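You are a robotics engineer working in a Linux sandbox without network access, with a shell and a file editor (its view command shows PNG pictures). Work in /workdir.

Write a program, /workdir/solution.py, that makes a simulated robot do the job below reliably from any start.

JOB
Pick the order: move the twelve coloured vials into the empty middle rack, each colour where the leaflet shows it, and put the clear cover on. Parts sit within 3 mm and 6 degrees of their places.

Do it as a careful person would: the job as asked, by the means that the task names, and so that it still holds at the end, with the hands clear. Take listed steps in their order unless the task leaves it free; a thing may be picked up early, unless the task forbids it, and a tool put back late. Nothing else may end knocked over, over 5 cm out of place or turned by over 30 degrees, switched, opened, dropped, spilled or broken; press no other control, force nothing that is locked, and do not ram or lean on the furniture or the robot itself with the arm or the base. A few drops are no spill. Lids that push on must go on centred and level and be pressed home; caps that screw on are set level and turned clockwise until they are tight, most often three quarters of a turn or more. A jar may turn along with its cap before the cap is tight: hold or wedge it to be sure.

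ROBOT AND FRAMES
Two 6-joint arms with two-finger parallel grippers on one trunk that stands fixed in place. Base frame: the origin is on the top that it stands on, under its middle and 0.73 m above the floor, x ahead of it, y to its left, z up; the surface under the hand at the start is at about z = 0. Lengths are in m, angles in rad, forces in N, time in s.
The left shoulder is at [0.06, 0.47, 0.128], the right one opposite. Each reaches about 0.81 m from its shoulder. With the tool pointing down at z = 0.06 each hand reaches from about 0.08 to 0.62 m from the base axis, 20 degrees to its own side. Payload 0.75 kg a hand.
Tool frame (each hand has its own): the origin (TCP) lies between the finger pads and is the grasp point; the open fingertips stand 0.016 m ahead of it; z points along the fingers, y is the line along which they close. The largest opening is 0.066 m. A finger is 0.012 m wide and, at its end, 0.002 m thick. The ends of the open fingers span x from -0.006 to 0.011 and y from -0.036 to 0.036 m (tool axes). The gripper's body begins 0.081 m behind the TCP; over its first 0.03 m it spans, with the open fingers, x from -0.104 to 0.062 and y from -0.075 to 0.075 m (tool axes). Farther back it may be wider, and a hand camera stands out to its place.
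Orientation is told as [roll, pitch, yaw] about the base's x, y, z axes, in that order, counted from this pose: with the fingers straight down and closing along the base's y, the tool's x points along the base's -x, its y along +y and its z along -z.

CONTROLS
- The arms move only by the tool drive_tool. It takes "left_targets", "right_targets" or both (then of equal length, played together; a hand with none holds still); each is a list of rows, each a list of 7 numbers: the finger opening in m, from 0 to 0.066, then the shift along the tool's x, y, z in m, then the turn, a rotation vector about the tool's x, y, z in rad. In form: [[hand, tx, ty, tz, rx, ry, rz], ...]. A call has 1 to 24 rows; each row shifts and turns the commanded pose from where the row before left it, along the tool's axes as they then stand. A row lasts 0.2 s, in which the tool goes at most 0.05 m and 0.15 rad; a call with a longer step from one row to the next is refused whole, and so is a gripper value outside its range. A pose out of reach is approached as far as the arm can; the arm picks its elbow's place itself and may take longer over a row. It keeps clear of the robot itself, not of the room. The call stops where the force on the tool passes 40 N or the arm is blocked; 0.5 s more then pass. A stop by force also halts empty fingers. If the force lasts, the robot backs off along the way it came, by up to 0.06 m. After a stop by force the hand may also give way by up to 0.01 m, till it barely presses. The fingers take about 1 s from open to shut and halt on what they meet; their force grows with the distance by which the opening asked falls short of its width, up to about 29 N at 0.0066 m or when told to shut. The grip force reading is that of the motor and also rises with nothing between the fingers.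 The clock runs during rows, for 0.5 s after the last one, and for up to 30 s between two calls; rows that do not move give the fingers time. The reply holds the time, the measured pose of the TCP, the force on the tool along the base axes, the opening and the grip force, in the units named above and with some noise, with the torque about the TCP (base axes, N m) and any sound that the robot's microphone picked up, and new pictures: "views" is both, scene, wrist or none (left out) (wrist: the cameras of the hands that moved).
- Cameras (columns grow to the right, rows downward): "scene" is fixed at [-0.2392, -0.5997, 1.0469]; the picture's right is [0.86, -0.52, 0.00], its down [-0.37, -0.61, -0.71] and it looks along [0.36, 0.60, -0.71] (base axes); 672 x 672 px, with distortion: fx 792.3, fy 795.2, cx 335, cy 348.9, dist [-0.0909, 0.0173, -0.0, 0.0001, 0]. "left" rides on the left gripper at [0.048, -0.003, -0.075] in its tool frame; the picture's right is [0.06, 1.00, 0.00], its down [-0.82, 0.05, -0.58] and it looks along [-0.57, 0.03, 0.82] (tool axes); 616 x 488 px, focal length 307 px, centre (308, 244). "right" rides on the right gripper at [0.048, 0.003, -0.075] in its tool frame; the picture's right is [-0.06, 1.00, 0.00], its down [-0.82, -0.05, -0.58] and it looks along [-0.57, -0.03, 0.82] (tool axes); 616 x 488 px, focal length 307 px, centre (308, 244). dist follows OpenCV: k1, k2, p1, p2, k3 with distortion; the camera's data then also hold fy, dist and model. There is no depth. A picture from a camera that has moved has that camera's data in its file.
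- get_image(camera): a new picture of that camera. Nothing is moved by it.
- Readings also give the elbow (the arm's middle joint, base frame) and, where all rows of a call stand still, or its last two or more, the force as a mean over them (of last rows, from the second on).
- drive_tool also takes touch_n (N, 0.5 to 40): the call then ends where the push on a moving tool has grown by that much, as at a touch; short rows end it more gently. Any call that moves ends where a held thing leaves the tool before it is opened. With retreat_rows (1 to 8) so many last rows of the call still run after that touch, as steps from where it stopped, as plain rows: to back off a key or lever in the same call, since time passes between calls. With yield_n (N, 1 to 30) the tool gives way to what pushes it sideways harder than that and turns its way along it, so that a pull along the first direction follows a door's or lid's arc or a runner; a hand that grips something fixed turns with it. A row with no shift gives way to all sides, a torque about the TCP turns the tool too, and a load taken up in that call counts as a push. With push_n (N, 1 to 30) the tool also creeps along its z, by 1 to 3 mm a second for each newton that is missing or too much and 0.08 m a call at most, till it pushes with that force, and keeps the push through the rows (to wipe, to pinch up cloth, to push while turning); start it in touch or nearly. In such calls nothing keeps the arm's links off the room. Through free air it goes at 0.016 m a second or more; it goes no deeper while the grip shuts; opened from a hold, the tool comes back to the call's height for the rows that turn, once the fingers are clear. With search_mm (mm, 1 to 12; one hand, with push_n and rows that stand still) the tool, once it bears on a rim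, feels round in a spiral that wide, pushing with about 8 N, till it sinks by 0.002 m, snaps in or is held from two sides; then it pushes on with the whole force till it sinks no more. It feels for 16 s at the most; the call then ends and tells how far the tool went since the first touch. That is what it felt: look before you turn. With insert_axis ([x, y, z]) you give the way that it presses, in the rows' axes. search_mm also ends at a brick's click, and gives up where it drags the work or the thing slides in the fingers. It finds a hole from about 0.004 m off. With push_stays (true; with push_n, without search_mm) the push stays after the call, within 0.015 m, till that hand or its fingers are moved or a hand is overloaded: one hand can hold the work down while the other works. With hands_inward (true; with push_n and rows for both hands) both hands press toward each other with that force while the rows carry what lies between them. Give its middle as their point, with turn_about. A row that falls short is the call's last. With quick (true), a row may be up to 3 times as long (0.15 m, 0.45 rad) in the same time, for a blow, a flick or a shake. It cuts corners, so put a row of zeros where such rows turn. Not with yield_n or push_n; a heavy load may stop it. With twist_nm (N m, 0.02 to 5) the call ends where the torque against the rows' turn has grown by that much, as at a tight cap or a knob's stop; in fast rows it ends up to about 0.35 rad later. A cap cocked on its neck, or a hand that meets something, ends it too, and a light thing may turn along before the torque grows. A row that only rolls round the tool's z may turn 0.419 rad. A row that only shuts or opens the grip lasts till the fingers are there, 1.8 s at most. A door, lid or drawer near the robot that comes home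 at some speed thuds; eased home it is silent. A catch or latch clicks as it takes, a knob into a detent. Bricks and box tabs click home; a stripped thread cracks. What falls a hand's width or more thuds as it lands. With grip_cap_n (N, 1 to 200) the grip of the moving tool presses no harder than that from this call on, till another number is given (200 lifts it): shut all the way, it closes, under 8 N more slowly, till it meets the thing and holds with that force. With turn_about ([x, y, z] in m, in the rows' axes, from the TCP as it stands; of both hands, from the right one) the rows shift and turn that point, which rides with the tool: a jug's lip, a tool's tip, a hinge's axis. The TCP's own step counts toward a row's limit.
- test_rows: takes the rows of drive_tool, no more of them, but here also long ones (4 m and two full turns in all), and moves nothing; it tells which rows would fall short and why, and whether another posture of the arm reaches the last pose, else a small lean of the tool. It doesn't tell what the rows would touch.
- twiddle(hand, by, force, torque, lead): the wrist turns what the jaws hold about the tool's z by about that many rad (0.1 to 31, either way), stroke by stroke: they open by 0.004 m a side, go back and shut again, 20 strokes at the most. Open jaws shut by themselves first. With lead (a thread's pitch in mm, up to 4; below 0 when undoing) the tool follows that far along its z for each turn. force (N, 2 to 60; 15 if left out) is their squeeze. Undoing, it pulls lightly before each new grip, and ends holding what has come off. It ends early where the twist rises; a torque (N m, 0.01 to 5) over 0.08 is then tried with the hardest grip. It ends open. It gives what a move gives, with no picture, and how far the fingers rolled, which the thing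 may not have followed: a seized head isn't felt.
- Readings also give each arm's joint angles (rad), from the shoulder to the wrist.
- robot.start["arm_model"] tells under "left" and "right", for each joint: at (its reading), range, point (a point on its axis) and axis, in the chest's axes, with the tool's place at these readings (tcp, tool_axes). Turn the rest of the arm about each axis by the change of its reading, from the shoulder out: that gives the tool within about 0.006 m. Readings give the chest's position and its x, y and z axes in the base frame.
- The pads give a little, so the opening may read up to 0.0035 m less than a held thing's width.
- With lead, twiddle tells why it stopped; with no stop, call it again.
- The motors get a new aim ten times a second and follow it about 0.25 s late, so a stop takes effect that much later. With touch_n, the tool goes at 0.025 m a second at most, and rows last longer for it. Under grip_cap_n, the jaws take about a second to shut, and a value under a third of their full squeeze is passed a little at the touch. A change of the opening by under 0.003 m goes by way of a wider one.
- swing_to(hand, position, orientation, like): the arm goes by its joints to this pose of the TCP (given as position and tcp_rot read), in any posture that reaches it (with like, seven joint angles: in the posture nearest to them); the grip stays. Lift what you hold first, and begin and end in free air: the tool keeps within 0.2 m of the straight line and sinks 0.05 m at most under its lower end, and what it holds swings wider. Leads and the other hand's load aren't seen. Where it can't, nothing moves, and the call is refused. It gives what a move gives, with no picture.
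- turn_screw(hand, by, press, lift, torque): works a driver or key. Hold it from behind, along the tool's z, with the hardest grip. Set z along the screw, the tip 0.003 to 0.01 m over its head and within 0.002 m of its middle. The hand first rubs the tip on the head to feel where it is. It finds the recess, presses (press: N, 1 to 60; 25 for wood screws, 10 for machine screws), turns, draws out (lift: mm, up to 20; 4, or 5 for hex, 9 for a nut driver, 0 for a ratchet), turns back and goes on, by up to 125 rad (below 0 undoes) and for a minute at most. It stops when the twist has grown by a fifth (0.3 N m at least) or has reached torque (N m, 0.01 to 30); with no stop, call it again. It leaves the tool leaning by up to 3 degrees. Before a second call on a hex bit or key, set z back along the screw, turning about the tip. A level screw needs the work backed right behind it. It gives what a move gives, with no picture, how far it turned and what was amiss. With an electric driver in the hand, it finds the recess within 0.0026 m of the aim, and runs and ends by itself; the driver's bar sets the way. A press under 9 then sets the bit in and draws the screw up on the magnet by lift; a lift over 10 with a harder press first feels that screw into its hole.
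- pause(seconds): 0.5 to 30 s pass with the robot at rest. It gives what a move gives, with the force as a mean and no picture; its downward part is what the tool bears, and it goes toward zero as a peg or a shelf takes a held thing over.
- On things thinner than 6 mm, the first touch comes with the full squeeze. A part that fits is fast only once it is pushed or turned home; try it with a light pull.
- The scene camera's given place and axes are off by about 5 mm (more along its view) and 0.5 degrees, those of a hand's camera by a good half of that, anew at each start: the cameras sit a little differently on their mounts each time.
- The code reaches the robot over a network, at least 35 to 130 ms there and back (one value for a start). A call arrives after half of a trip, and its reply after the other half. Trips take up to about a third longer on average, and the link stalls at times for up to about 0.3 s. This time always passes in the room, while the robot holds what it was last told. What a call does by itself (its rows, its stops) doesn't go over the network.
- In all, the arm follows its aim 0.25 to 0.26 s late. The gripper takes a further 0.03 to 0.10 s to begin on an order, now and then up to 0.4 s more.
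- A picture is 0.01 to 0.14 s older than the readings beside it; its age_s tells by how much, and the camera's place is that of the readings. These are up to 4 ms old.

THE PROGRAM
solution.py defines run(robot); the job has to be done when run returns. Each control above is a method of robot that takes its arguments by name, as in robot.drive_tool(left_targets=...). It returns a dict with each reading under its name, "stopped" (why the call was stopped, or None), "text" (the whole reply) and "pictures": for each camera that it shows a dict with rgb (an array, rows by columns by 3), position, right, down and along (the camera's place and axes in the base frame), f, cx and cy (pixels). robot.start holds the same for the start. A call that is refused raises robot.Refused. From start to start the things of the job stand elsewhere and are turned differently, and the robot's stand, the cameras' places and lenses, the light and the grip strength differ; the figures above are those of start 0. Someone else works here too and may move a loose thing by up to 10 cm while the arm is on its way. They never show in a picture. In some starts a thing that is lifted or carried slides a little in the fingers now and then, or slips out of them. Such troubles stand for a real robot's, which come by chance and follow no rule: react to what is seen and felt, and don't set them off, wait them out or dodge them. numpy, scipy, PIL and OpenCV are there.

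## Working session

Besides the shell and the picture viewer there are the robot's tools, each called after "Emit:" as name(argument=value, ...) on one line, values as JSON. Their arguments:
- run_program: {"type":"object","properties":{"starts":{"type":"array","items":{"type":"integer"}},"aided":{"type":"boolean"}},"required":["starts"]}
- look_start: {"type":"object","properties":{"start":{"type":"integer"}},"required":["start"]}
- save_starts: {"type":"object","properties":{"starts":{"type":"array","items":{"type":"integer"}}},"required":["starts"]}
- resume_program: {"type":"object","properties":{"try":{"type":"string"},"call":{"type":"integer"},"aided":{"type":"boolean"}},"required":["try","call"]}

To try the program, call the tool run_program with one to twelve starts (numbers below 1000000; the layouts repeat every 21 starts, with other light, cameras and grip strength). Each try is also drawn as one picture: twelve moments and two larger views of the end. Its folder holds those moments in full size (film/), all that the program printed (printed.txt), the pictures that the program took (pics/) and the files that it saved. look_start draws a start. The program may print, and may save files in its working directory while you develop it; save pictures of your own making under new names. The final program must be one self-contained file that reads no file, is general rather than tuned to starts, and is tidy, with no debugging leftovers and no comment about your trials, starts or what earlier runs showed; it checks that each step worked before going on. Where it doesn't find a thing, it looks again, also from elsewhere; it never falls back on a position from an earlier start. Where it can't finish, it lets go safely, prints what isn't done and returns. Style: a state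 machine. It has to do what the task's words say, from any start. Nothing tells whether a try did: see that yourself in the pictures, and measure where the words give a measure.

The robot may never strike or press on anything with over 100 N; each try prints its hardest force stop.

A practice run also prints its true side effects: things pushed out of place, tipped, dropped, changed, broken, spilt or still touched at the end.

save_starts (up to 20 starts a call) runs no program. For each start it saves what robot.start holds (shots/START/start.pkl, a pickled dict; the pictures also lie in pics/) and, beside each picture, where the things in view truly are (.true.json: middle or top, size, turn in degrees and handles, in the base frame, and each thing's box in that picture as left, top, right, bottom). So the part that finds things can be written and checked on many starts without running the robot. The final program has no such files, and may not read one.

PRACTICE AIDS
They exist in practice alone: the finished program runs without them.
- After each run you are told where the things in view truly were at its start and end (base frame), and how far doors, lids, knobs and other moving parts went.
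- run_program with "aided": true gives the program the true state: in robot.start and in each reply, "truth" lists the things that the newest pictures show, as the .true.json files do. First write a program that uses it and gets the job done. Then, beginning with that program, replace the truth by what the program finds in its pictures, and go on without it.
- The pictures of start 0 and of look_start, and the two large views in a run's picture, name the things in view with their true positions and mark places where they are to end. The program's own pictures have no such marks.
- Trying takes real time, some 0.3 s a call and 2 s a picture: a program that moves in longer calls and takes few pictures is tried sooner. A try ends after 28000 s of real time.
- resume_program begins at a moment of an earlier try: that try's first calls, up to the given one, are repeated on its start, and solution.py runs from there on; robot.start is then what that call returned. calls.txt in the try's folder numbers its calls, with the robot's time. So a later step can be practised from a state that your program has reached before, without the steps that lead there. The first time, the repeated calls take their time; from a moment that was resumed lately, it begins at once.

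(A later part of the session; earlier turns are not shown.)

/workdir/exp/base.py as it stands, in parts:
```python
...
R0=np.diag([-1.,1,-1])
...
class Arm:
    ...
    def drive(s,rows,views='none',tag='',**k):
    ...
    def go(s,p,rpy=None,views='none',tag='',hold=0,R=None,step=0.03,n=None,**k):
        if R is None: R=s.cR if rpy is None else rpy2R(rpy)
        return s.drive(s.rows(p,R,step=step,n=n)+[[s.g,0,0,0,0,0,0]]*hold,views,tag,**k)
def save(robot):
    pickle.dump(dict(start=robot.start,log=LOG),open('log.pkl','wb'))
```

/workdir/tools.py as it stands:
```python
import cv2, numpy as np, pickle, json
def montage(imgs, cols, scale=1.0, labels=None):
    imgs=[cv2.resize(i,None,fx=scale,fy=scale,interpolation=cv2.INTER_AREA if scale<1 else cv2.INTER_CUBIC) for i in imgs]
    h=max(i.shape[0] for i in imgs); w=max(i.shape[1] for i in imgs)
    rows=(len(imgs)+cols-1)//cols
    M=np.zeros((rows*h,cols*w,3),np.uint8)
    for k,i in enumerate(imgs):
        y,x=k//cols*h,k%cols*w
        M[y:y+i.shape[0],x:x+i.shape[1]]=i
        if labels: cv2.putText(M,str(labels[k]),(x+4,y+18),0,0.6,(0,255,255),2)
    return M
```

View /workdir/tmp/a.png

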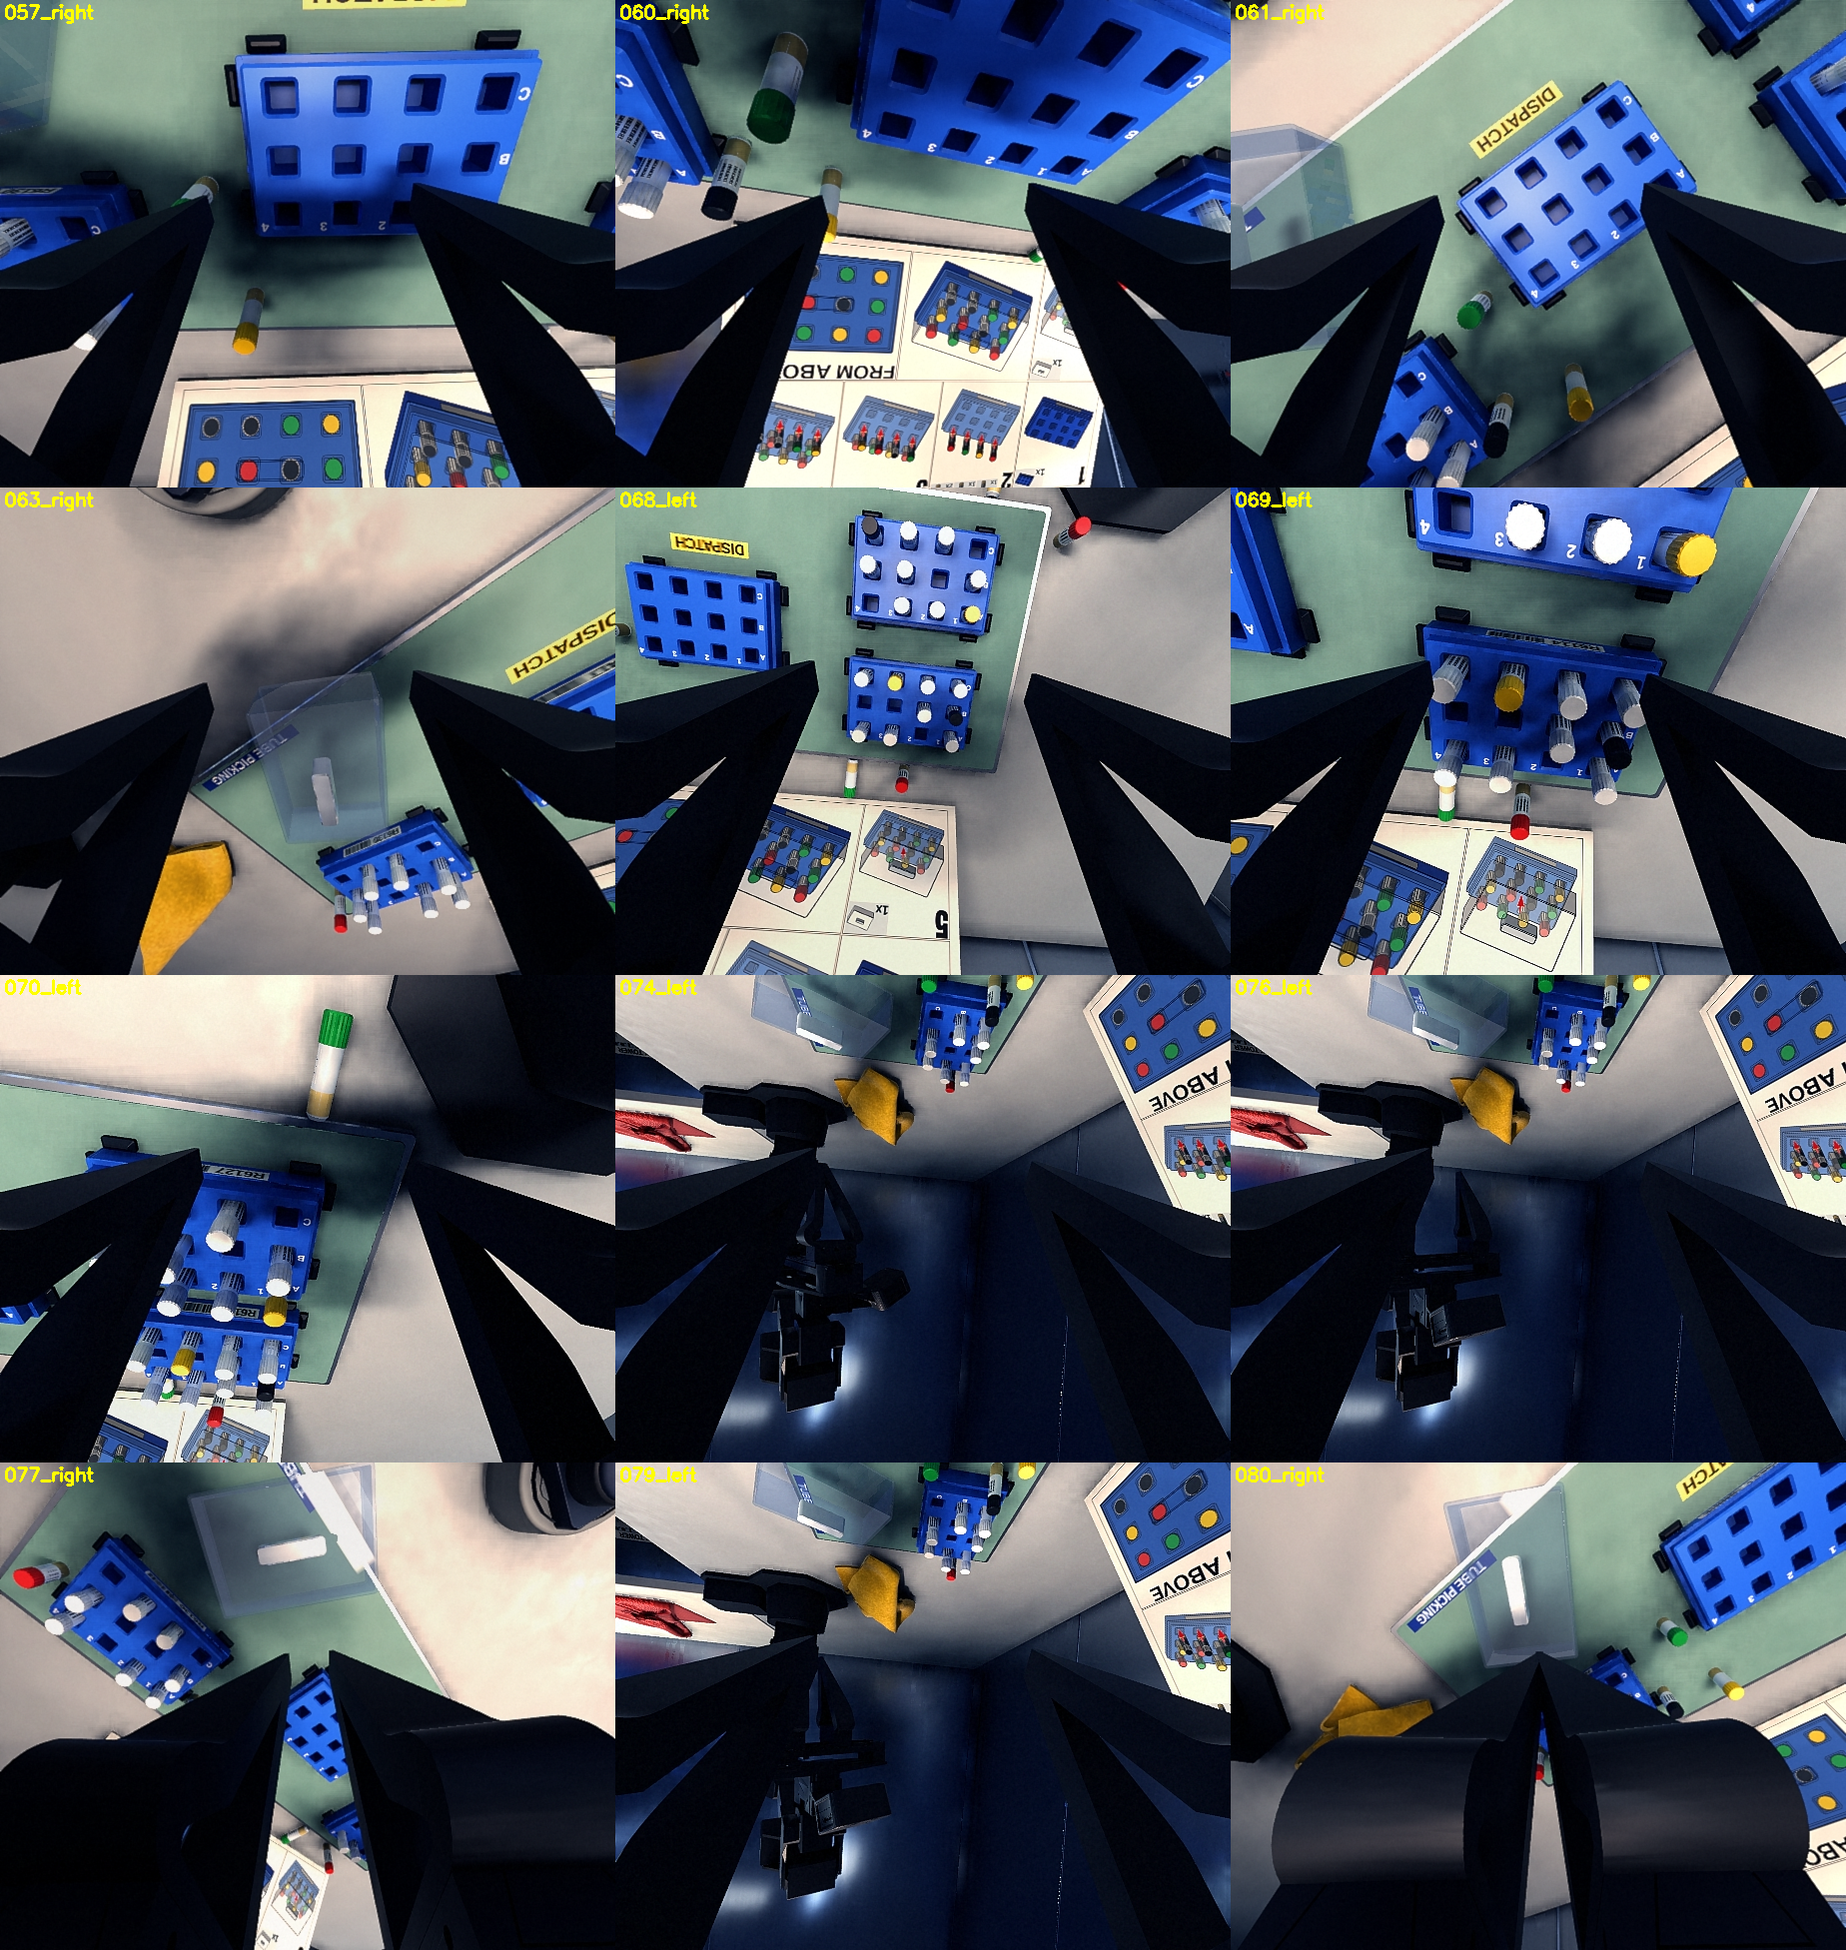

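View /workdir/runs/003_start0/film.png

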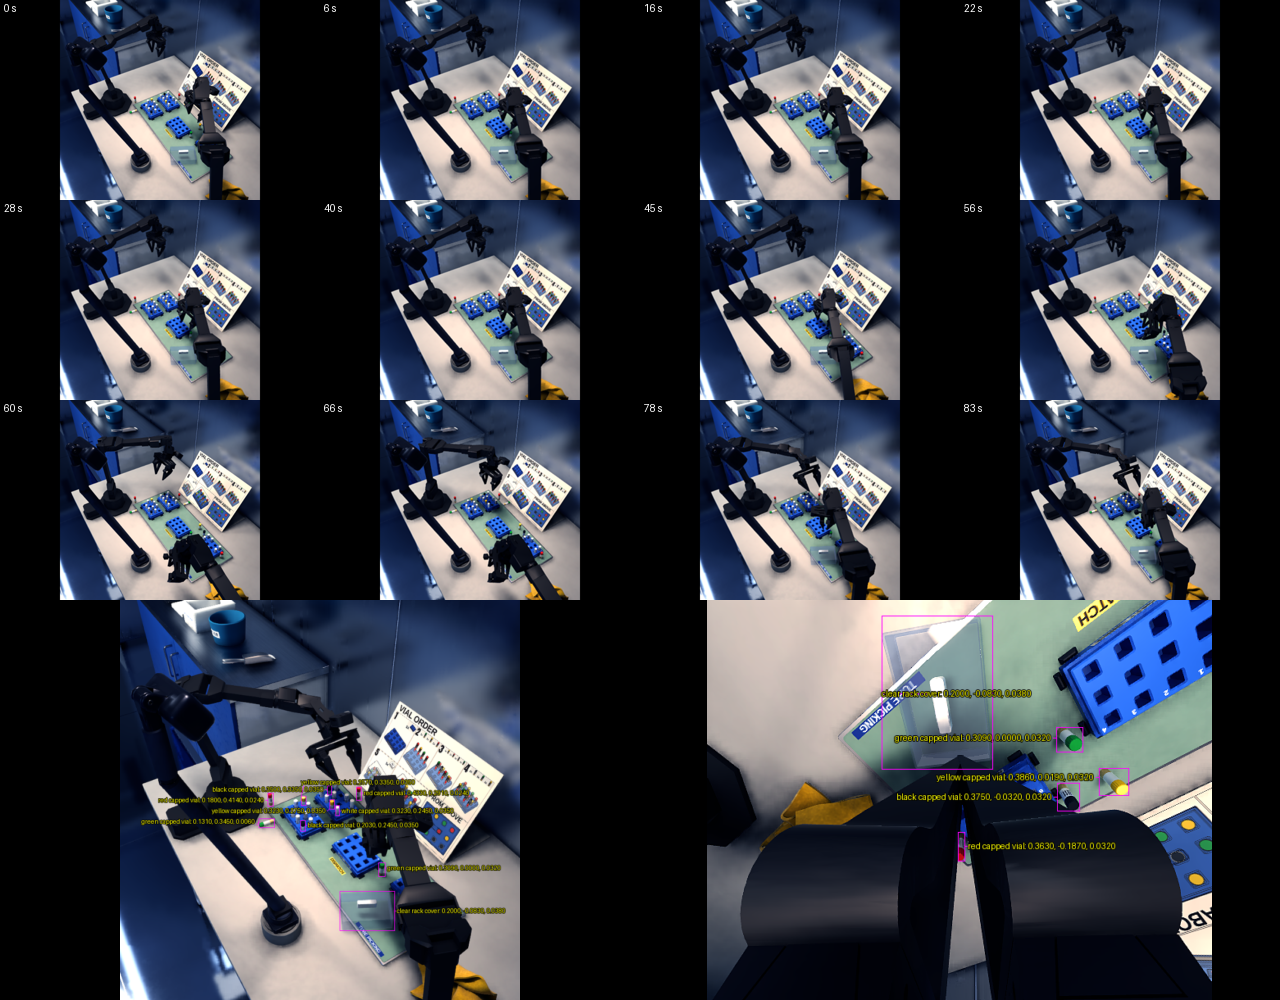

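```bash
cd /workdir; python3 -c "
from tools import *
P='runs/003_start0/pics/'
a=cv2.imread(P+'057_right.png')[10:260,200:560]
b=cv2.imread(P+'069_left.png')[0:250,30:390]
c=cv2.imread(P+'063_right.png')[150:400,150:510]
d=cv2.imread(P+'077_right.png')[0:250,100:460]
cv2.imwrite('tmp/a.png',montage([a,b,c,d],2,2.7))
i=cv2.imread(P+'079_left.png')[140:450,100:340]
j=cv2.imread(P+'074_left.png')[140:450,100:340]
g=lambda i:(255*np.clip(i/90.,0,1)**0.6).astype(np.uint8)
cv2.imwrite('tmp/b.png',montage([g(i),g(j)],2,3))
"
```

```text
(no output)
```

View /workdir/tmp/a.png

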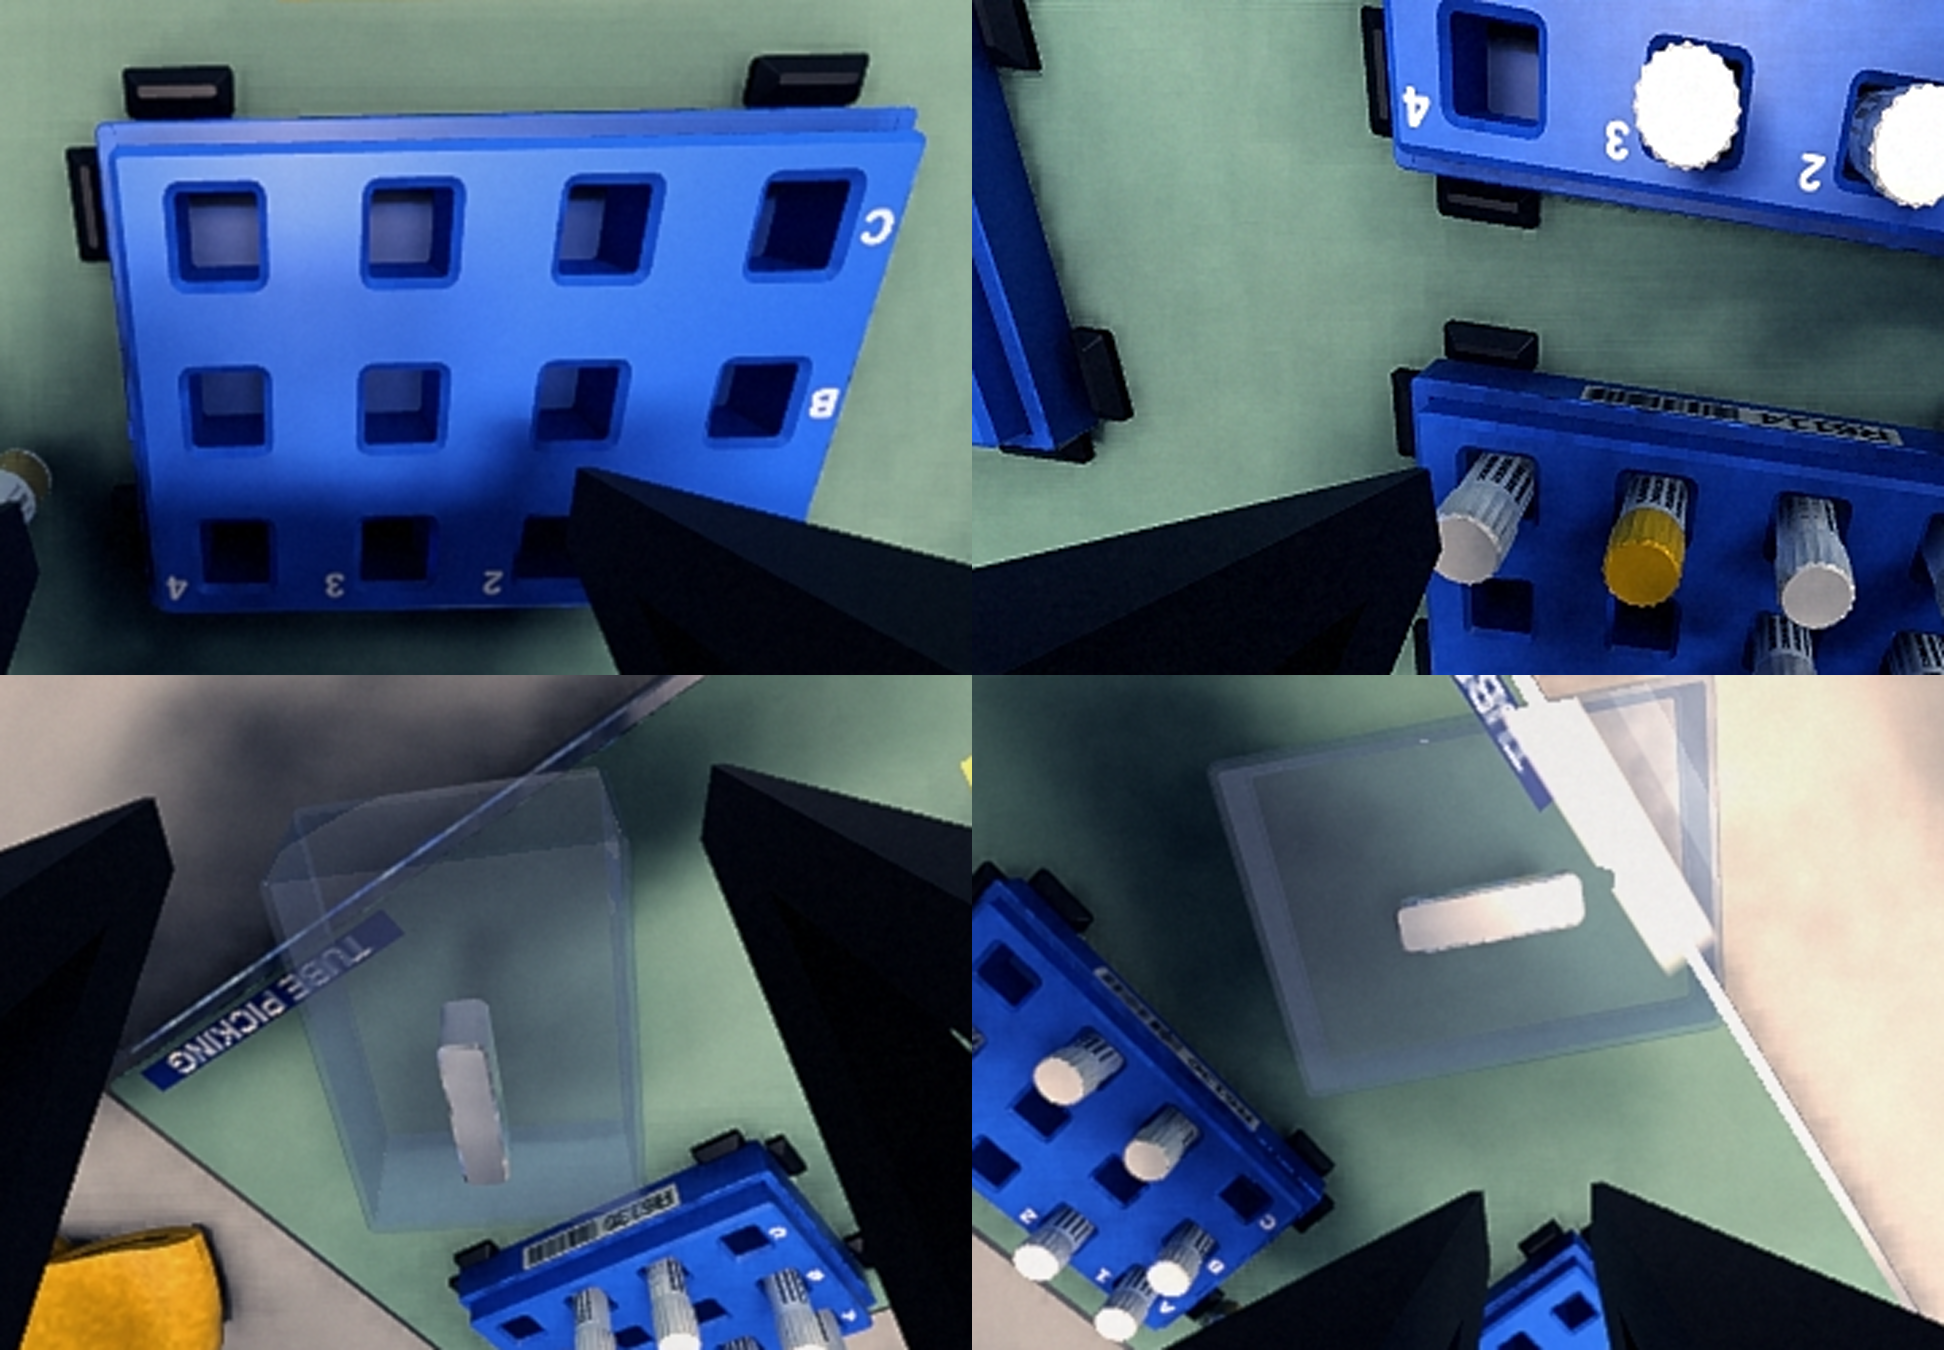

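View /workdir/tmp/b.png

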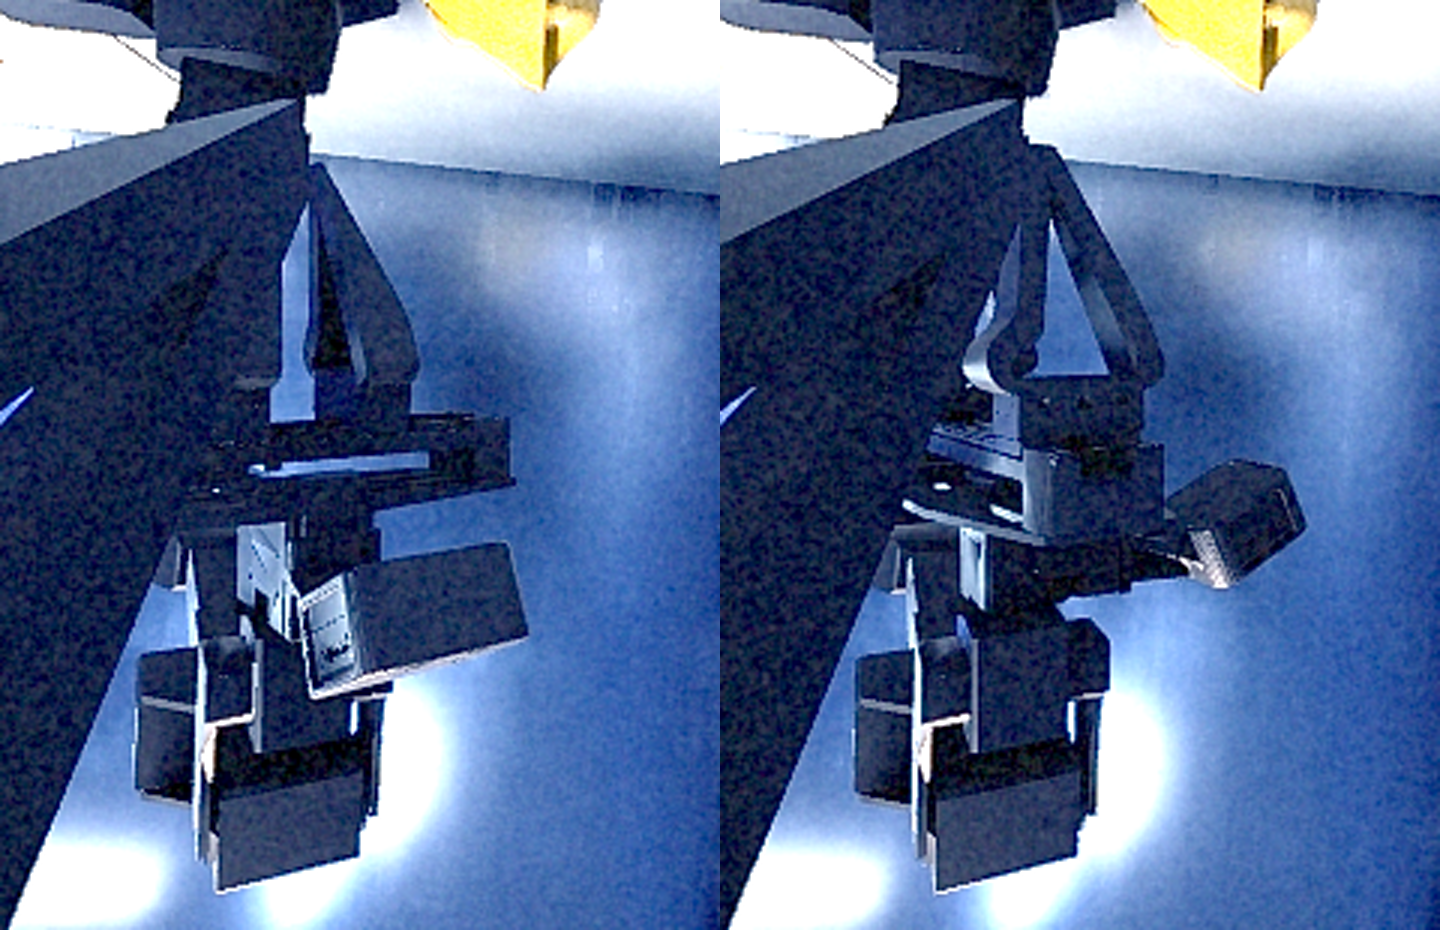

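```bash
cd /workdir; python3 -c "import torch" ; python3 -c "import numba"; python3 -c "import matplotlib; print('mpl')"; which gcc g++; cat > exp/kin.py <<'EOF'
import numpy as np
from scipy.spatial.transform import Rotation as Rot
L1,L2,L3=0.30594,0.3,0.1997
def Rz(a): c,s=np.cos(a),np.sin(a); return np.array([[c,-s,0],[s,c,0],[0,0,1.]])
def Ry(a): c,s=np.cos(a),np.sin(a); return np.array([[c,0,s],[0,1.,0],[-s,0,c]])
def SH(side): return np.array([0.06,0.47 if side=='left' else -0.47,0.128])
def fk(side,q):
    A=Rz(q[0])@Ry(q[1]); B=A@Ry(q[2]); R=B@Rz(q[3])@Ry(q[4])@Rz(q[5])
    return SH(side)+A[:,2]*L1+B[:,2]*L2+R[:,2]*L3,R
def ik(side,p,R):
    w=p-R[:,2]*L3-SH(side); a=np.arctan2(w[1],w[0]); d=np.linalg.norm(w)
    c=(d*d-L1*L1-L2*L2)/(2*L1*L2)
    if c>0.999: return None
    e=np.arccos(c); s=np.arctan2(np.hypot(w[0],w[1]),w[2])-np.arctan2(L2*np.sin(e),L1+L2*np.cos(e))
    M=(Rz(a)@Ry(s+e)).T@R
    return np.array([a,s,e,np.arctan2(M[1,2],M[0,2]),np.arccos(M[2,2]),np.arctan2(M[2,1],-M[2,0])])
EOF
cat > exp/e2.py <<'EOF'
def board(robot):
    T=robot.start['truth']; T=T['things'] if isinstance(T,dict) else T
    b=[t['centre'] for t in T if t['name'].startswith('black') and abs(t['centre'][2]-0.035)<0.001]
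    b=max(b,key=lambda c:c[0]); return np.array([b[0]-0.06,b[1]-0.245,0])
def goq(A,q,views='none',tag='',hold=0):
    q0=ik(A.side,A.cp,A.cR); n=1
    while True:
        P=[fk(A.side,q0+(q-q0)*i/n) for i in range(n+1)]
        if all(np.linalg.norm(a[0]-b[0])<0.04 and Rot.from_matrix(a[1].T@b[1]).magnitude()<0.14 for a,b in zip(P,P[1:])): break
        n+=1
    rows=[]
    for p,R in P[1:]: rows+=A.rows(p,R,n=1)
    return A.drive(rows+[[A.g,0,0,0,0,0,0]]*hold,views,tag)
def run(robot):
    L=Arm(robot,'left'); R=Arm(robot,'right'); B=board(robot); print(B)
    rng=np.random.default_rng(1)
    try:
        for A,sg in ((L,1),(R,-1)):
            A.go([0.25,0.4*sg,0.25],[0,0,0],tag='park')
        for A,sg in ((L,1),(R,-1)):
            for c in ([0.25,0.3*sg,0.15],[0.33,0.0,0.15]):
                q=ik(A.side,np.array(c),Rz(-sg*0.6)@Ry(-0.2)@R0); goq(A,q,tag='lag0')
                if A is R and c[1]!=0: continue
                for k in range(1,29):
                    tri=lambda x: 1-abs((x+1)%4-2)
                    goq(A,q+np.array([tri(k/7),tri(k/7),-tri(k/4.67),tri(k/7),tri(k/4.67),-tri(k/7)])*np.array([.02,.025,.025,.03,.03,.03]),tag='lag')
            n=0
            while n<24:
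                p=B+[rng.uniform(-0.1,0.1),sg*rng.uniform(-0.06,0.26),0.11 if n%3 else rng.uniform(0.13,0.25)]
                az=np.arctan2(p[1]-0.47*sg,p[0]-0.06)
                Rm=Rz(az+rng.uniform(-1.3,1.3))@Ry(rng.uniform(-0.6,0.35))@R0
                q=ik(A.side,p,Rm)
                if q is None or q[2]<0.4 or q[4]>2.1 or abs(q[5])>2.5: continue
                if max((p+Rm@[x,y,-0.1])[0] for x in(-.11,.06) for y in(-.08,.08))>B[0]+0.2: continue
                n+=1; A.g=[0.066,0.024,0.013][n%3]
                goq(A,q,views='wrist',tag='cal',hold=2)
            A.g=0.066
            goq(A,ik(A.side,np.array([0.25,0.4*sg,0.25]),R0),tag='park',views='wrist',hold=3)
    finally: save(robot)
EOF
cat exp/base.py exp/kin.py exp/e2.py > solution.py
```

```text
Traceback (most recent call last):
  File "<string>", line 1, in <module>
    import torch
ModuleNotFoundError: No module named 'torch'
Traceback (most recent call last):
  File "<string>", line 1, in <module>
    import numba
ModuleNotFoundError: No module named 'numba'
Traceback (most recent call last):
  File "<string>", line 1, in <module>
    import matplotlib; print('mpl')
    ^^^^^^^^^^^^^^^^^
ModuleNotFoundError: No module named 'matplotlib'
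which: no gcc in (/usr/local/sbin:/usr/local/bin:/usr/sbin:/usr/bin:/sbin:/bin)
which: no g++ in (/usr/local/sbin:/usr/local/bin:/usr/sbin:/usr/bin:/sbin:/bin)
```

Emit:
run_program(starts=[3,6,9], aided=true)

```text
start 3: the program ran to its end; ended at 217 s after 140 calls; force stops 0; side effects: none; picture: runs/004_start3/film.png
truly, at the start (base frame, m): red capped vial middle [0.435, 0.027, 0.032], turned -152.0 degrees; black capped vial middle [0.4, 0.185, 0.035], turned -76.0 degrees; green capped vial middle [0.4, 0.095, 0.035], turned -134.0 degrees; yellow capped vial middle [0.373, 0.125, 0.035], turned -68.0 degrees; yellow capped vial middle [0.307, 0.185, 0.035], turned -139.0 degrees; green capped vial middle [0.28, 0.155, 0.035], turned -71.0 degrees; red capped vial middle [0.224, 0.243, 0.032], turned -39.0 degrees; black capped vial middle [0.253, 0.095, 0.035], turned -88.0 degrees; black capped vial middle [0.485, -0.236, 0.024], turned -56.0 degrees; red capped vial middle [0.315, -0.163, 0.032], turned 158.0 degrees; green capped vial middle [0.338, -0.201, 0.032], turned -111.0 degrees; yellow capped vial middle [0.453, -0.349, 0.032], turned 148.0 degrees; clear rack cover middle [0.25, -0.302, 0.038], turned -179.0 degrees; white capped vial middle [0.307, 0.125, 0.035], turned -66.0 degrees; white capped vial middle [0.307, 0.155, 0.035], turned -99.0 degrees; white capped vial middle [0.28, 0.125, 0.035], turned -25.0 degrees
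truly, at the end (base frame, m): red capped vial middle [0.435, 0.027, 0.032], turned -152.0 degrees; black capped vial middle [0.4, 0.185, 0.035], turned -76.0 degrees; green capped vial middle [0.4, 0.095, 0.035], turned -134.0 degrees; yellow capped vial middle [0.373, 0.125, 0.035], turned -68.0 degrees; yellow capped vial middle [0.307, 0.185, 0.035], turned -139.0 degrees; green capped vial middle [0.28, 0.155, 0.035], turned -71.0 degrees; red capped vial middle [0.224, 0.243, 0.032], turned -39.0 degrees; black capped vial middle [0.253, 0.095, 0.035], turned -88.0 degrees; black capped vial middle [0.485, -0.236, 0.024], turned -56.0 degrees; red capped vial middle [0.315, -0.163, 0.032], turned 158.0 degrees; green capped vial middle [0.338, -0.201, 0.032], turned -111.0 degrees; yellow capped vial middle [0.453, -0.349, 0.032], turned 148.0 degrees; clear rack cover middle [0.25, -0.302, 0.038], turned -179.0 degrees; yellow towel middle [0.295, -0.525, 0.027], its own corners [[0.219, -0.455, 0.007], [0.303, -0.548, 0.003], [0.358, -0.644, 0.003], [0.24, -0.486, 0.027]], 21% lying open; white capped vial middle [0.373, -0.275, 0.035], turned -36.0 degrees; white capped vial middle [0.4, -0.305, 0.035], turned -145.0 degrees
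 -0.1] F [1.2, 2.1, 3.1] op 0.0129 0.1 None (4.0s)
cal r t=166.2 cmd [ 284.5 -179.9  110. ] err [-0.7 -0.   2.1] [ 0.2 -0.3  0.4] F [-3.0, -3.6, -1.4] op 0.0659 0.1 None (3.9s)
cal r t=168.3 cmd [ 361.  -275.6  217.9] err [1.6 0.5 0.8] [-0.1  0.4  0.1] F [5.5, 3.4, 4.1] op 0.0242 0.1 None (3.8s)
cal r t=170.0 cmd [ 348.  -247.6  110. ] err [1.9 0.7 4.6] [ 0.7 -0.4 -0.2] F [-0.6, -0.2, 1.7] op 0.0133 0.0 None (3.7s)
cal r t=172.4 cmd [246.8 -59.8 110. ] err [ 2.3 -2.8  1.5] [-0.2 -0.3 -0.3] F [-4.1, -8.8, -2.0] op 0.0659 0.0 None (4.6s)
cal r t=175.0 cmd [ 271.7 -304.6  148.5] err [ 0.5  1.7 -1.6] [0.2 0.1 0.2] F [3.5, 2.4, 2.3] op 0.0242 0.0 None (3.5s)
cal r t=177.7 cmd [383.5 -88.4 110. ] err [-0.6 -2.4 -2.5] [ 0.   0.1 -0.2] F [-3.7, -6.1, 0.8] op 0.0133 0.0 None (3.4s)
cal r t=180.7 cmd [275.  -61.4 110. ] err [ 2.8 -0.5 -6.1] [-0.6 -0.1 -0.4] F [3.5, 5.8, -1.0] op 0.0655 0.0 None (5.2s)
cal r t=182.9 cmd [427.8  -7.2 144.2] err [-2.8 -2.5  0.2] [-0.3  0.3  0.2] F [-6.0, -9.0, -0.9] op 0.0242 0.0 None (3.6s)
cal r t=184.5 cmd [359.9 -83.3 110. ] err [ 2.7  0.1 -5.9] [-0.3  0.2 -0.1] F [7.0, 7.7, -1.2] op 0.0133 0.0 None (2.1s)
cal r t=187.1 cmd [ 259.5 -237.1  110. ] err [ 2.4  0.7 -0.4] [0.4 0.1 0.2] F [3.7, 5.8, -0.5] op 0.0659 0.0 None (2.9s)
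cal r t=190.0 cmd [ 246.8 -137.4  212.2] err [-1.3 -0.7  1.3] [ 0.2 -0.2  0.1] F [-2.6, -5.7, -4.5] op 0.0242 0.1 None (4.3s)
cal r t=191.8 cmd [244.  -26.2 110. ] err [ 2.6 -1.8  1.3] [-0.3 -0.3 -0.3] F [-2.1, -4.8, 0.5] op 0.0129 0.0 None (2.6s)
cal r t=194.4 cmd [ 332.6 -283.   110. ] err [ 1.5  4.9 -0.4] [ 0.2  0.4 -0.4] F [4.4, 5.7, 0.7] op 0.0659 0.0 None (3.3s)
cal r t=197.6 cmd [307.6 -42.3 176.4] err [ 0.9 -1.1  1.9] [-0.2 -0.2 -0.2] F [-8.7, -12.4, -4.2] op 0.0242 0.1 None (5.1s)
cal r t=201.1 cmd [323.8 -26.3 110. ] err [  2.7   0.9 -10.7] [-0.9  0.5 -0.2] F [7.4, 12.2, 0.9] op 0.0133 0.1 None (4.3s)
cal r t=203.9 cmd [263.3 -36.2 110. ] err [ 3.7 -0.4 -4.3] [-0.8  0.3  0.3] F [3.3, 7.8, -0.6] op 0.0659 0.0 None (4.0s)
cal r t=206.4 cmd [ 366.4 -197.2  133.8] err [-3.4 -2.5  2.5] [ 0.1  0.1 -0.4] F [-5.9, -4.9, -2.6] op 0.0242 0.1 None (2.9s)
cal r t=208.6 cmd [ 423.1 -214.5  110. ] err [ 0.8  1.1 -5.7] [-0.1  0.6  0.3] F [7.6, 4.0, 0.3] op 0.0133 0.0 None (3.1s)
cal r t=211.8 cmd [244.8 -21.  110. ] err [-0.5 -0.   0.6] [ 0.2 -0.  -0.2] F [-5.0, -9.6, -1.1] op 0.0659 0.1 None (5.1s)
park r t=216.7 cmd [ 250. -400.  250.] err [3.4 0.4 0.4] [ 0.9 -0.4  0.2] F [4.2, 2.2, 2.7] op 0.0659 0.1 None (6.5s)

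start 6: the program ran to its end; ended at 206 s after 140 calls; force stops 0; side effects: none; picture: runs/004_start6/film.png
truly, at the start (base frame, m): red capped vial middle [0.459, 0.156, 0.032], turned -28.0 degrees; black capped vial middle [0.4, 0.235, 0.035], turned -76.0 degrees; green capped vial middle [0.4, 0.145, 0.035], turned -134.0 degrees; yellow capped vial middle [0.373, 0.175, 0.035], turned -68.0 degrees; yellow capped vial middle [0.307, 0.235, 0.035], turned -139.0 degrees; green capped vial middle [0.215, 0.191, 0.032], turned 118.0 degrees; red capped vial middle [0.249, 0.285, 0.032], turned -86.0 degrees; black capped vial middle [0.253, 0.145, 0.035], turned -88.0 degrees; black capped vial middle [0.51, -0.274, 0.024], turned 110.0 degrees; red capped vial middle [0.367, -0.131, 0.032], turned -143.0 degrees; green capped vial middle [0.373, -0.165, 0.035], turned -145.0 degrees; yellow capped vial middle [0.431, -0.043, 0.032], turned 164.0 degrees; clear rack cover middle [0.261, -0.184, 0.038], turned -6.0 degrees; white capped vial middle [0.4, -0.165, 0.035], turned -94.0 degrees; white capped vial middle [0.373, -0.195, 0.035], turned -132.0 degrees; white capped vial middle [0.427, -0.165, 0.035], turned -35.0 degrees
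truly, at the end (base frame, m): yellow capped vial middle [0.373, 0.175, 0.035], turned -68.0 degrees; yellow capped vial middle [0.307, 0.235, 0.035], turned -139.0 degrees; green capped vial middle [0.215, 0.191, 0.032], turned 118.0 degrees; red capped vial middle [0.249, 0.285, 0.032], turned -86.0 degrees; black capped vial middle [0.253, 0.145, 0.035], turned -88.0 degrees; black capped vial middle [0.51, -0.274, 0.024], turned 110.0 degrees; red capped vial middle [0.367, -0.131, 0.032], turned -143.0 degrees; green capped vial middle [0.373, -0.165, 0.035], turned -145.0 degrees; yellow capped vial middle [0.431, -0.043, 0.032], turned 164.0 degrees; clear rack cover middle [0.261, -0.184, 0.038], turned -6.0 degrees; yellow towel middle [0.295, -0.475, 0.027], its own corners [[0.219, -0.405, 0.007], [0.303, -0.498, 0.003], [0.358, -0.594, 0.003], [0.24, -0.436, 0.027]], 21% lying open; white capped vial middle [0.28, 0.235, 0.035], turned -101.0 degrees; white capped vial middle [0.253, 0.205, 0.035], turned -134.0 degrees; white capped vial middle [0.307, 0.205, 0.035], turned -99.0 degrees; white capped vial middle [0.4, -0.255, 0.035], turned -145.0 degrees; white capped vial middle [0.373, -0.225, 0.035], turned -36.0 degrees
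.3] F [1.9, 7.7, -0.7] op 0.0124 0.1 None (3.4s)
cal r t=156.6 cmd [ 341.2 -201.2  110. ] err [-1.2 -1.1  1.2] [ 0.3 -0.1  0.1] F [-5.9, -5.2, -1.5] op 0.0657 0.2 None (3.5s)
cal r t=159.0 cmd [345.1   2.3 245.8] err [-1.  -0.8  0.7] [-0.  -0.1  0. ] F [-6.3, -11.2, -6.6] op 0.0242 0.1 None (2.7s)
cal r t=161.4 cmd [409.4  10.2 110. ] err [2.4 0.4 4.6] [ 0.2 -0.5 -0.2] F [2.0, 1.4, 3.6] op 0.0133 0.0 None (3.5s)
cal r t=163.3 cmd [318.5 -24.2 110. ] err [ 2.7  0.6 -9. ] [-0.7  0.2 -0.1] F [6.0, 9.6, -0.7] op 0.066 0.2 None (3.1s)
cal r t=165.5 cmd [ 319.1 -251.1  154.1] err [ 2.4  3.2 -1.1] [ 0.3  0.3 -0. ] F [5.0, 5.6, 0.0] op 0.0245 0.0 None (3.9s)
cal r t=168.7 cmd [ 312.  -155.3  110. ] err [ 2.1 -1.5  6. ] [ 0.5 -0.6  0.2] F [1.2, 0.6, 3.7] op 0.0124 0.2 None (4.6s)
cal r t=170.1 cmd [ 297.1 -189.4  110. ] err [ 0.7 -0.6 -2.7] [-0.4  0.4 -0.2] F [5.3, 6.2, 0.4] op 0.066 0.1 None (2.3s)
cal r t=172.2 cmd [ 409.8 -143.8  226.7] err [-1.6 -2.5  1.1] [ 0.2  0.  -0. ] F [-7.0, -5.8, -4.7] op 0.0236 0.2 None (3.1s)
cal r t=174.4 cmd [392.2  41.5 110. ] err [-0.4 -0.1 -0.4] [0.  0.1 0.3] F [-9.2, -13.7, -3.2] op 0.0127 0.1 None (4.1s)
cal r t=176.2 cmd [335.4   9.2 110. ] err [  0.2  -0.5 -12.2] [-1.2  0.5  0.2] F [5.6, 8.1, -2.0] op 0.066 0.1 None (2.9s)
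cal r t=179.5 cmd [ 317.6 -203.3  202.6] err [ 2.3  2.  -4. ] [-0.1  0.3  0.1] F [5.3, 6.7, 2.4] op 0.0236 0.1 None (4.9s)
cal r t=181.7 cmd [360.4 -42.  110. ] err [ 0.1 -4.3  1.1] [-0.5  0.  -0. ] F [-5.3, -6.3, -0.5] op 0.0127 0.0 None (3.4s)
cal r t=184.1 cmd [ 255.  -258.1  110. ] err [ 1.2  3.7 -2.9] [ 0.3 -0.   0.2] F [4.7, 5.8, -0.5] op 0.066 0.0 None (4.4s)
cal r t=186.6 cmd [ 345.8 -145.7  134.1] err [-0.2 -1.5  0.7] [ 0.2 -0.3  0.3] F [-5.3, -6.2, -1.9] op 0.0236 0.0 None (4.0s)
cal r t=190.8 cmd [354.1  -0.7 110. ] err [ 0.1 -4.   2.2] [-0.4  0.2 -0.1] F [-7.2, -8.9, -0.3] op 0.0127 0.1 None (6.1s)
cal r t=192.8 cmd [342.1   3.9 110. ] err [ 0.3 -0.  -9. ] [-1.1  0.8  0.3] F [7.2, 9.4, -0.2] op 0.0654 0.1 None (3.1s)
cal r t=195.9 cmd [266.8  35.3 151. ] err [ 0.2 -1.   0.6] [-0.  -0.3  0.3] F [-4.9, -13.1, -3.2] op 0.0239 0.1 None (3.6s)
cal r t=199.1 cmd [ 330.2 -256.3  110. ] err [-1.7  0.9 -2. ] [0.1 0.2 0.1] F [2.0, 2.8, -1.6] op 0.013 0.0 None (3.9s)
cal r t=201.3 cmd [ 374.3 -220.4  110. ] err [-0.4  0.7  3.7] [ 0.4 -0.1  0.4] F [-0.5, -0.3, 3.0] op 0.0657 0.0 None (3.7s)
park r t=206.0 cmd [ 250. -400.  250.] err [3.  0.9 0.6] [ 0.7 -0.1  0.4] F [4.2, 2.5, 2.2] op 0.0657 0.1 None (4.6s)

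start 9: the program ran to its end; ended at 214 s after 140 calls; force stops 0; side effects: none; picture: runs/004_start9/film.png
truly, at the start (base frame, m): red capped vial middle [0.494, 0.115, 0.024], turned 59.0 degrees; black capped vial middle [0.4, 0.185, 0.035], turned -76.0 degrees; green capped vial middle [0.4, 0.095, 0.035], turned -134.0 degrees; yellow capped vial middle [0.373, 0.125, 0.035], turned -68.0 degrees; yellow capped vial middle [0.307, 0.185, 0.035], turned -139.0 degrees; green capped vial middle [0.218, 0.215, 0.032], turned 41.0 degrees; red capped vial middle [0.215, 0.184, 0.032], turned 24.0 degrees; black capped vial middle [0.253, 0.095, 0.035], turned -88.0 degrees; black capped vial middle [0.434, -0.364, 0.032], turned -48.0 degrees; red capped vial middle [0.334, -0.274, 0.032], turned -123.0 degrees; green capped vial middle [0.384, -0.181, 0.032], turned -180.0 degrees; yellow capped vial middle [0.431, -0.117, 0.032], turned -32.0 degrees; clear rack cover middle [0.236, -0.252, 0.038], turned -82.0 degrees; white capped vial middle [0.307, 0.125, 0.035], turned -66.0 degrees; white capped vial middle [0.307, 0.155, 0.035], turned -99.0 degrees; white capped vial middle [0.28, 0.125, 0.035], turned -25.0 degrees
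truly, at the end (base frame, m): red capped vial middle [0.494, 0.115, 0.024], turned 59.0 degrees; black capped vial middle [0.4, 0.185, 0.035], turned -76.0 degrees; green capped vial middle [0.4, 0.095, 0.035], turned -134.0 degrees; yellow capped vial middle [0.373, 0.125, 0.035], turned -68.0 degrees; yellow capped vial middle [0.307, 0.185, 0.035], turned -139.0 degrees; green capped vial middle [0.218, 0.215, 0.032], turned 41.0 degrees; red capped vial middle [0.215, 0.184, 0.032], turned 24.0 degrees; black capped vial middle [0.253, 0.095, 0.035], turned -88.0 degrees; black capped vial middle [0.434, -0.364, 0.032], turned -48.0 degrees; red capped vial middle [0.334, -0.274, 0.032], turned -123.0 degrees; clear rack cover middle [0.236, -0.252, 0.038], turned -82.0 degrees; yellow towel middle [0.295, -0.525, 0.027], its own corners [[0.219, -0.455, 0.007], [0.303, -0.548, 0.003], [0.358, -0.644, 0.003], [0.24, -0.486, 0.027]], 21% lying open; white capped vial middle [0.373, -0.275, 0.035], turned -36.0 degrees; white capped vial middle [0.4, -0.305, 0.035], turned -145.0 degrees; white capped vial middle [0.373, -0.245, 0.035], turned -132.0 degrees; white capped vial middle [0.427, -0.305, 0.035], turned -31.0 degrees
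0.6 -0.2 -0.1] F [1.1, 0.8, 2.6] op 0.0127 0.0 None (2.9s)
cal r t=163.9 cmd [ 284.5 -179.9  110. ] err [-0.5 -0.6  1. ] [ 0.2 -0.5  0.1] F [-4.5, -5.1, -3.0] op 0.066 0.1 None (3.4s)
cal r t=165.9 cmd [ 361.  -275.6  217.9] err [ 0.2 -0.2 -1.7] [ 0.   0.3 -0.1] F [6.4, 3.5, 2.7] op 0.0235 0.0 None (2.8s)
cal r t=167.5 cmd [ 348.  -247.6  110. ] err [1.3 0.  5.1] [ 0.8 -0.5  0.1] F [1.4, 1.0, 2.4] op 0.0125 0.1 None (2.4s)
cal r t=169.9 cmd [246.8 -59.8 110. ] err [-0.4 -2.4  0.5] [ 0.1 -0.4  0. ] F [-4.3, -7.8, -1.9] op 0.066 0.1 None (4.2s)
cal r t=172.5 cmd [ 271.7 -304.6  148.5] err [0.1 1.4 1.3] [ 0.4 -0.2  0. ] F [3.7, 3.1, 1.7] op 0.0235 0.1 None (4.1s)
cal r t=175.1 cmd [383.5 -88.4 110. ] err [-1.6 -1.7  0.3] [0.2 0.2 0.2] F [-4.0, -7.5, -1.1] op 0.0125 0.1 None (4.4s)
cal r t=178.1 cmd [275.  -61.4 110. ] err [ 2.6  0.2 -6.2] [-0.6  0.1 -0.2] F [4.2, 8.8, -0.4] op 0.0658 0.0 None (3.9s)
cal r t=180.3 cmd [427.8  -7.2 144.2] err [-1.9 -1.7  0.3] [-0.4  0.2  0.4] F [-5.2, -8.2, -1.5] op 0.0242 0.1 None (3.5s)
cal r t=181.9 cmd [359.9 -83.3 110. ] err [ 1.2  1.1 -6.4] [-0.8  0.2  0.1] F [6.4, 9.2, -1.0] op 0.0132 0.0 None (2.9s)
cal r t=184.5 cmd [ 259.5 -237.1  110. ] err [ 2.4  1.1 -1.7] [ 0.   0.1 -0.1] F [4.8, 5.5, -0.1] op 0.0658 0.1 None (4.6s)
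cal r t=187.3 cmd [ 246.8 -137.4  212.2] err [-1.4 -2.6  0.4] [-0.1 -0.   0.1] F [-2.2, -6.9, -3.1] op 0.0238 0.1 None (3.7s)
cal r t=189.1 cmd [244.  -26.2 110. ] err [ 1.2 -4.1  1.3] [-0.4 -0.4 -0.3] F [-1.7, -8.2, -1.1] op 0.0127 0.0 None (2.7s)
cal r t=191.7 cmd [ 332.6 -283.   110. ] err [ 0.1  3.  -1.6] [ 0.1  0.1 -0.1] F [4.0, 4.6, -0.2] op 0.066 0.1 None (4.1s)
cal r t=194.9 cmd [307.6 -42.3 176.4] err [-0.1 -0.7  2. ] [-0.3 -0.3 -0.4] F [-8.8, -12.4, -4.6] op 0.024 0.1 None (4.1s)
cal r t=198.3 cmd [323.8 -26.3 110. ] err [ 2.1  0.3 -8.9] [-1.2  0.7 -0.1] F [7.1, 11.9, 1.2] op 0.013 0.0 None (5.1s)
cal r t=201.1 cmd [263.3 -36.2 110. ] err [ 2.5 -0.3 -5.5] [-1.   0.3  0. ] F [3.9, 7.9, 0.0] op 0.0655 0.1 None (3.1s)
cal r t=203.5 cmd [ 366.4 -197.2  133.8] err [-1.2 -0.7  2.2] [ 0.3 -0.  -0.2] F [-5.3, -5.1, -1.1] op 0.024 0.1 None (3.6s)
cal r t=205.7 cmd [ 423.1 -214.5  110. ] err [-0.2  1.6 -4.9] [-0.3  0.7  0.4] F [8.0, 3.7, -0.8] op 0.013 0.1 None (3.5s)
cal r t=208.9 cmd [244.8 -21.  110. ] err [-0.3 -1.7  1.4] [ 0.1 -0.3 -0.1] F [-3.3, -9.9, -1.8] op 0.066 0.0 None (3.7s)
park r t=213.7 cmd [ 250. -400.  250.] err [1.4 0.2 0.7] [ 0.5 -0.1  0.3] F [4.2, 2.2, 3.8] op 0.066 0.1 None (4.7s)
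```

```bash
ls /workdir/runs
```

```text
003_start0
004_start3
004_start6
004_start9
```

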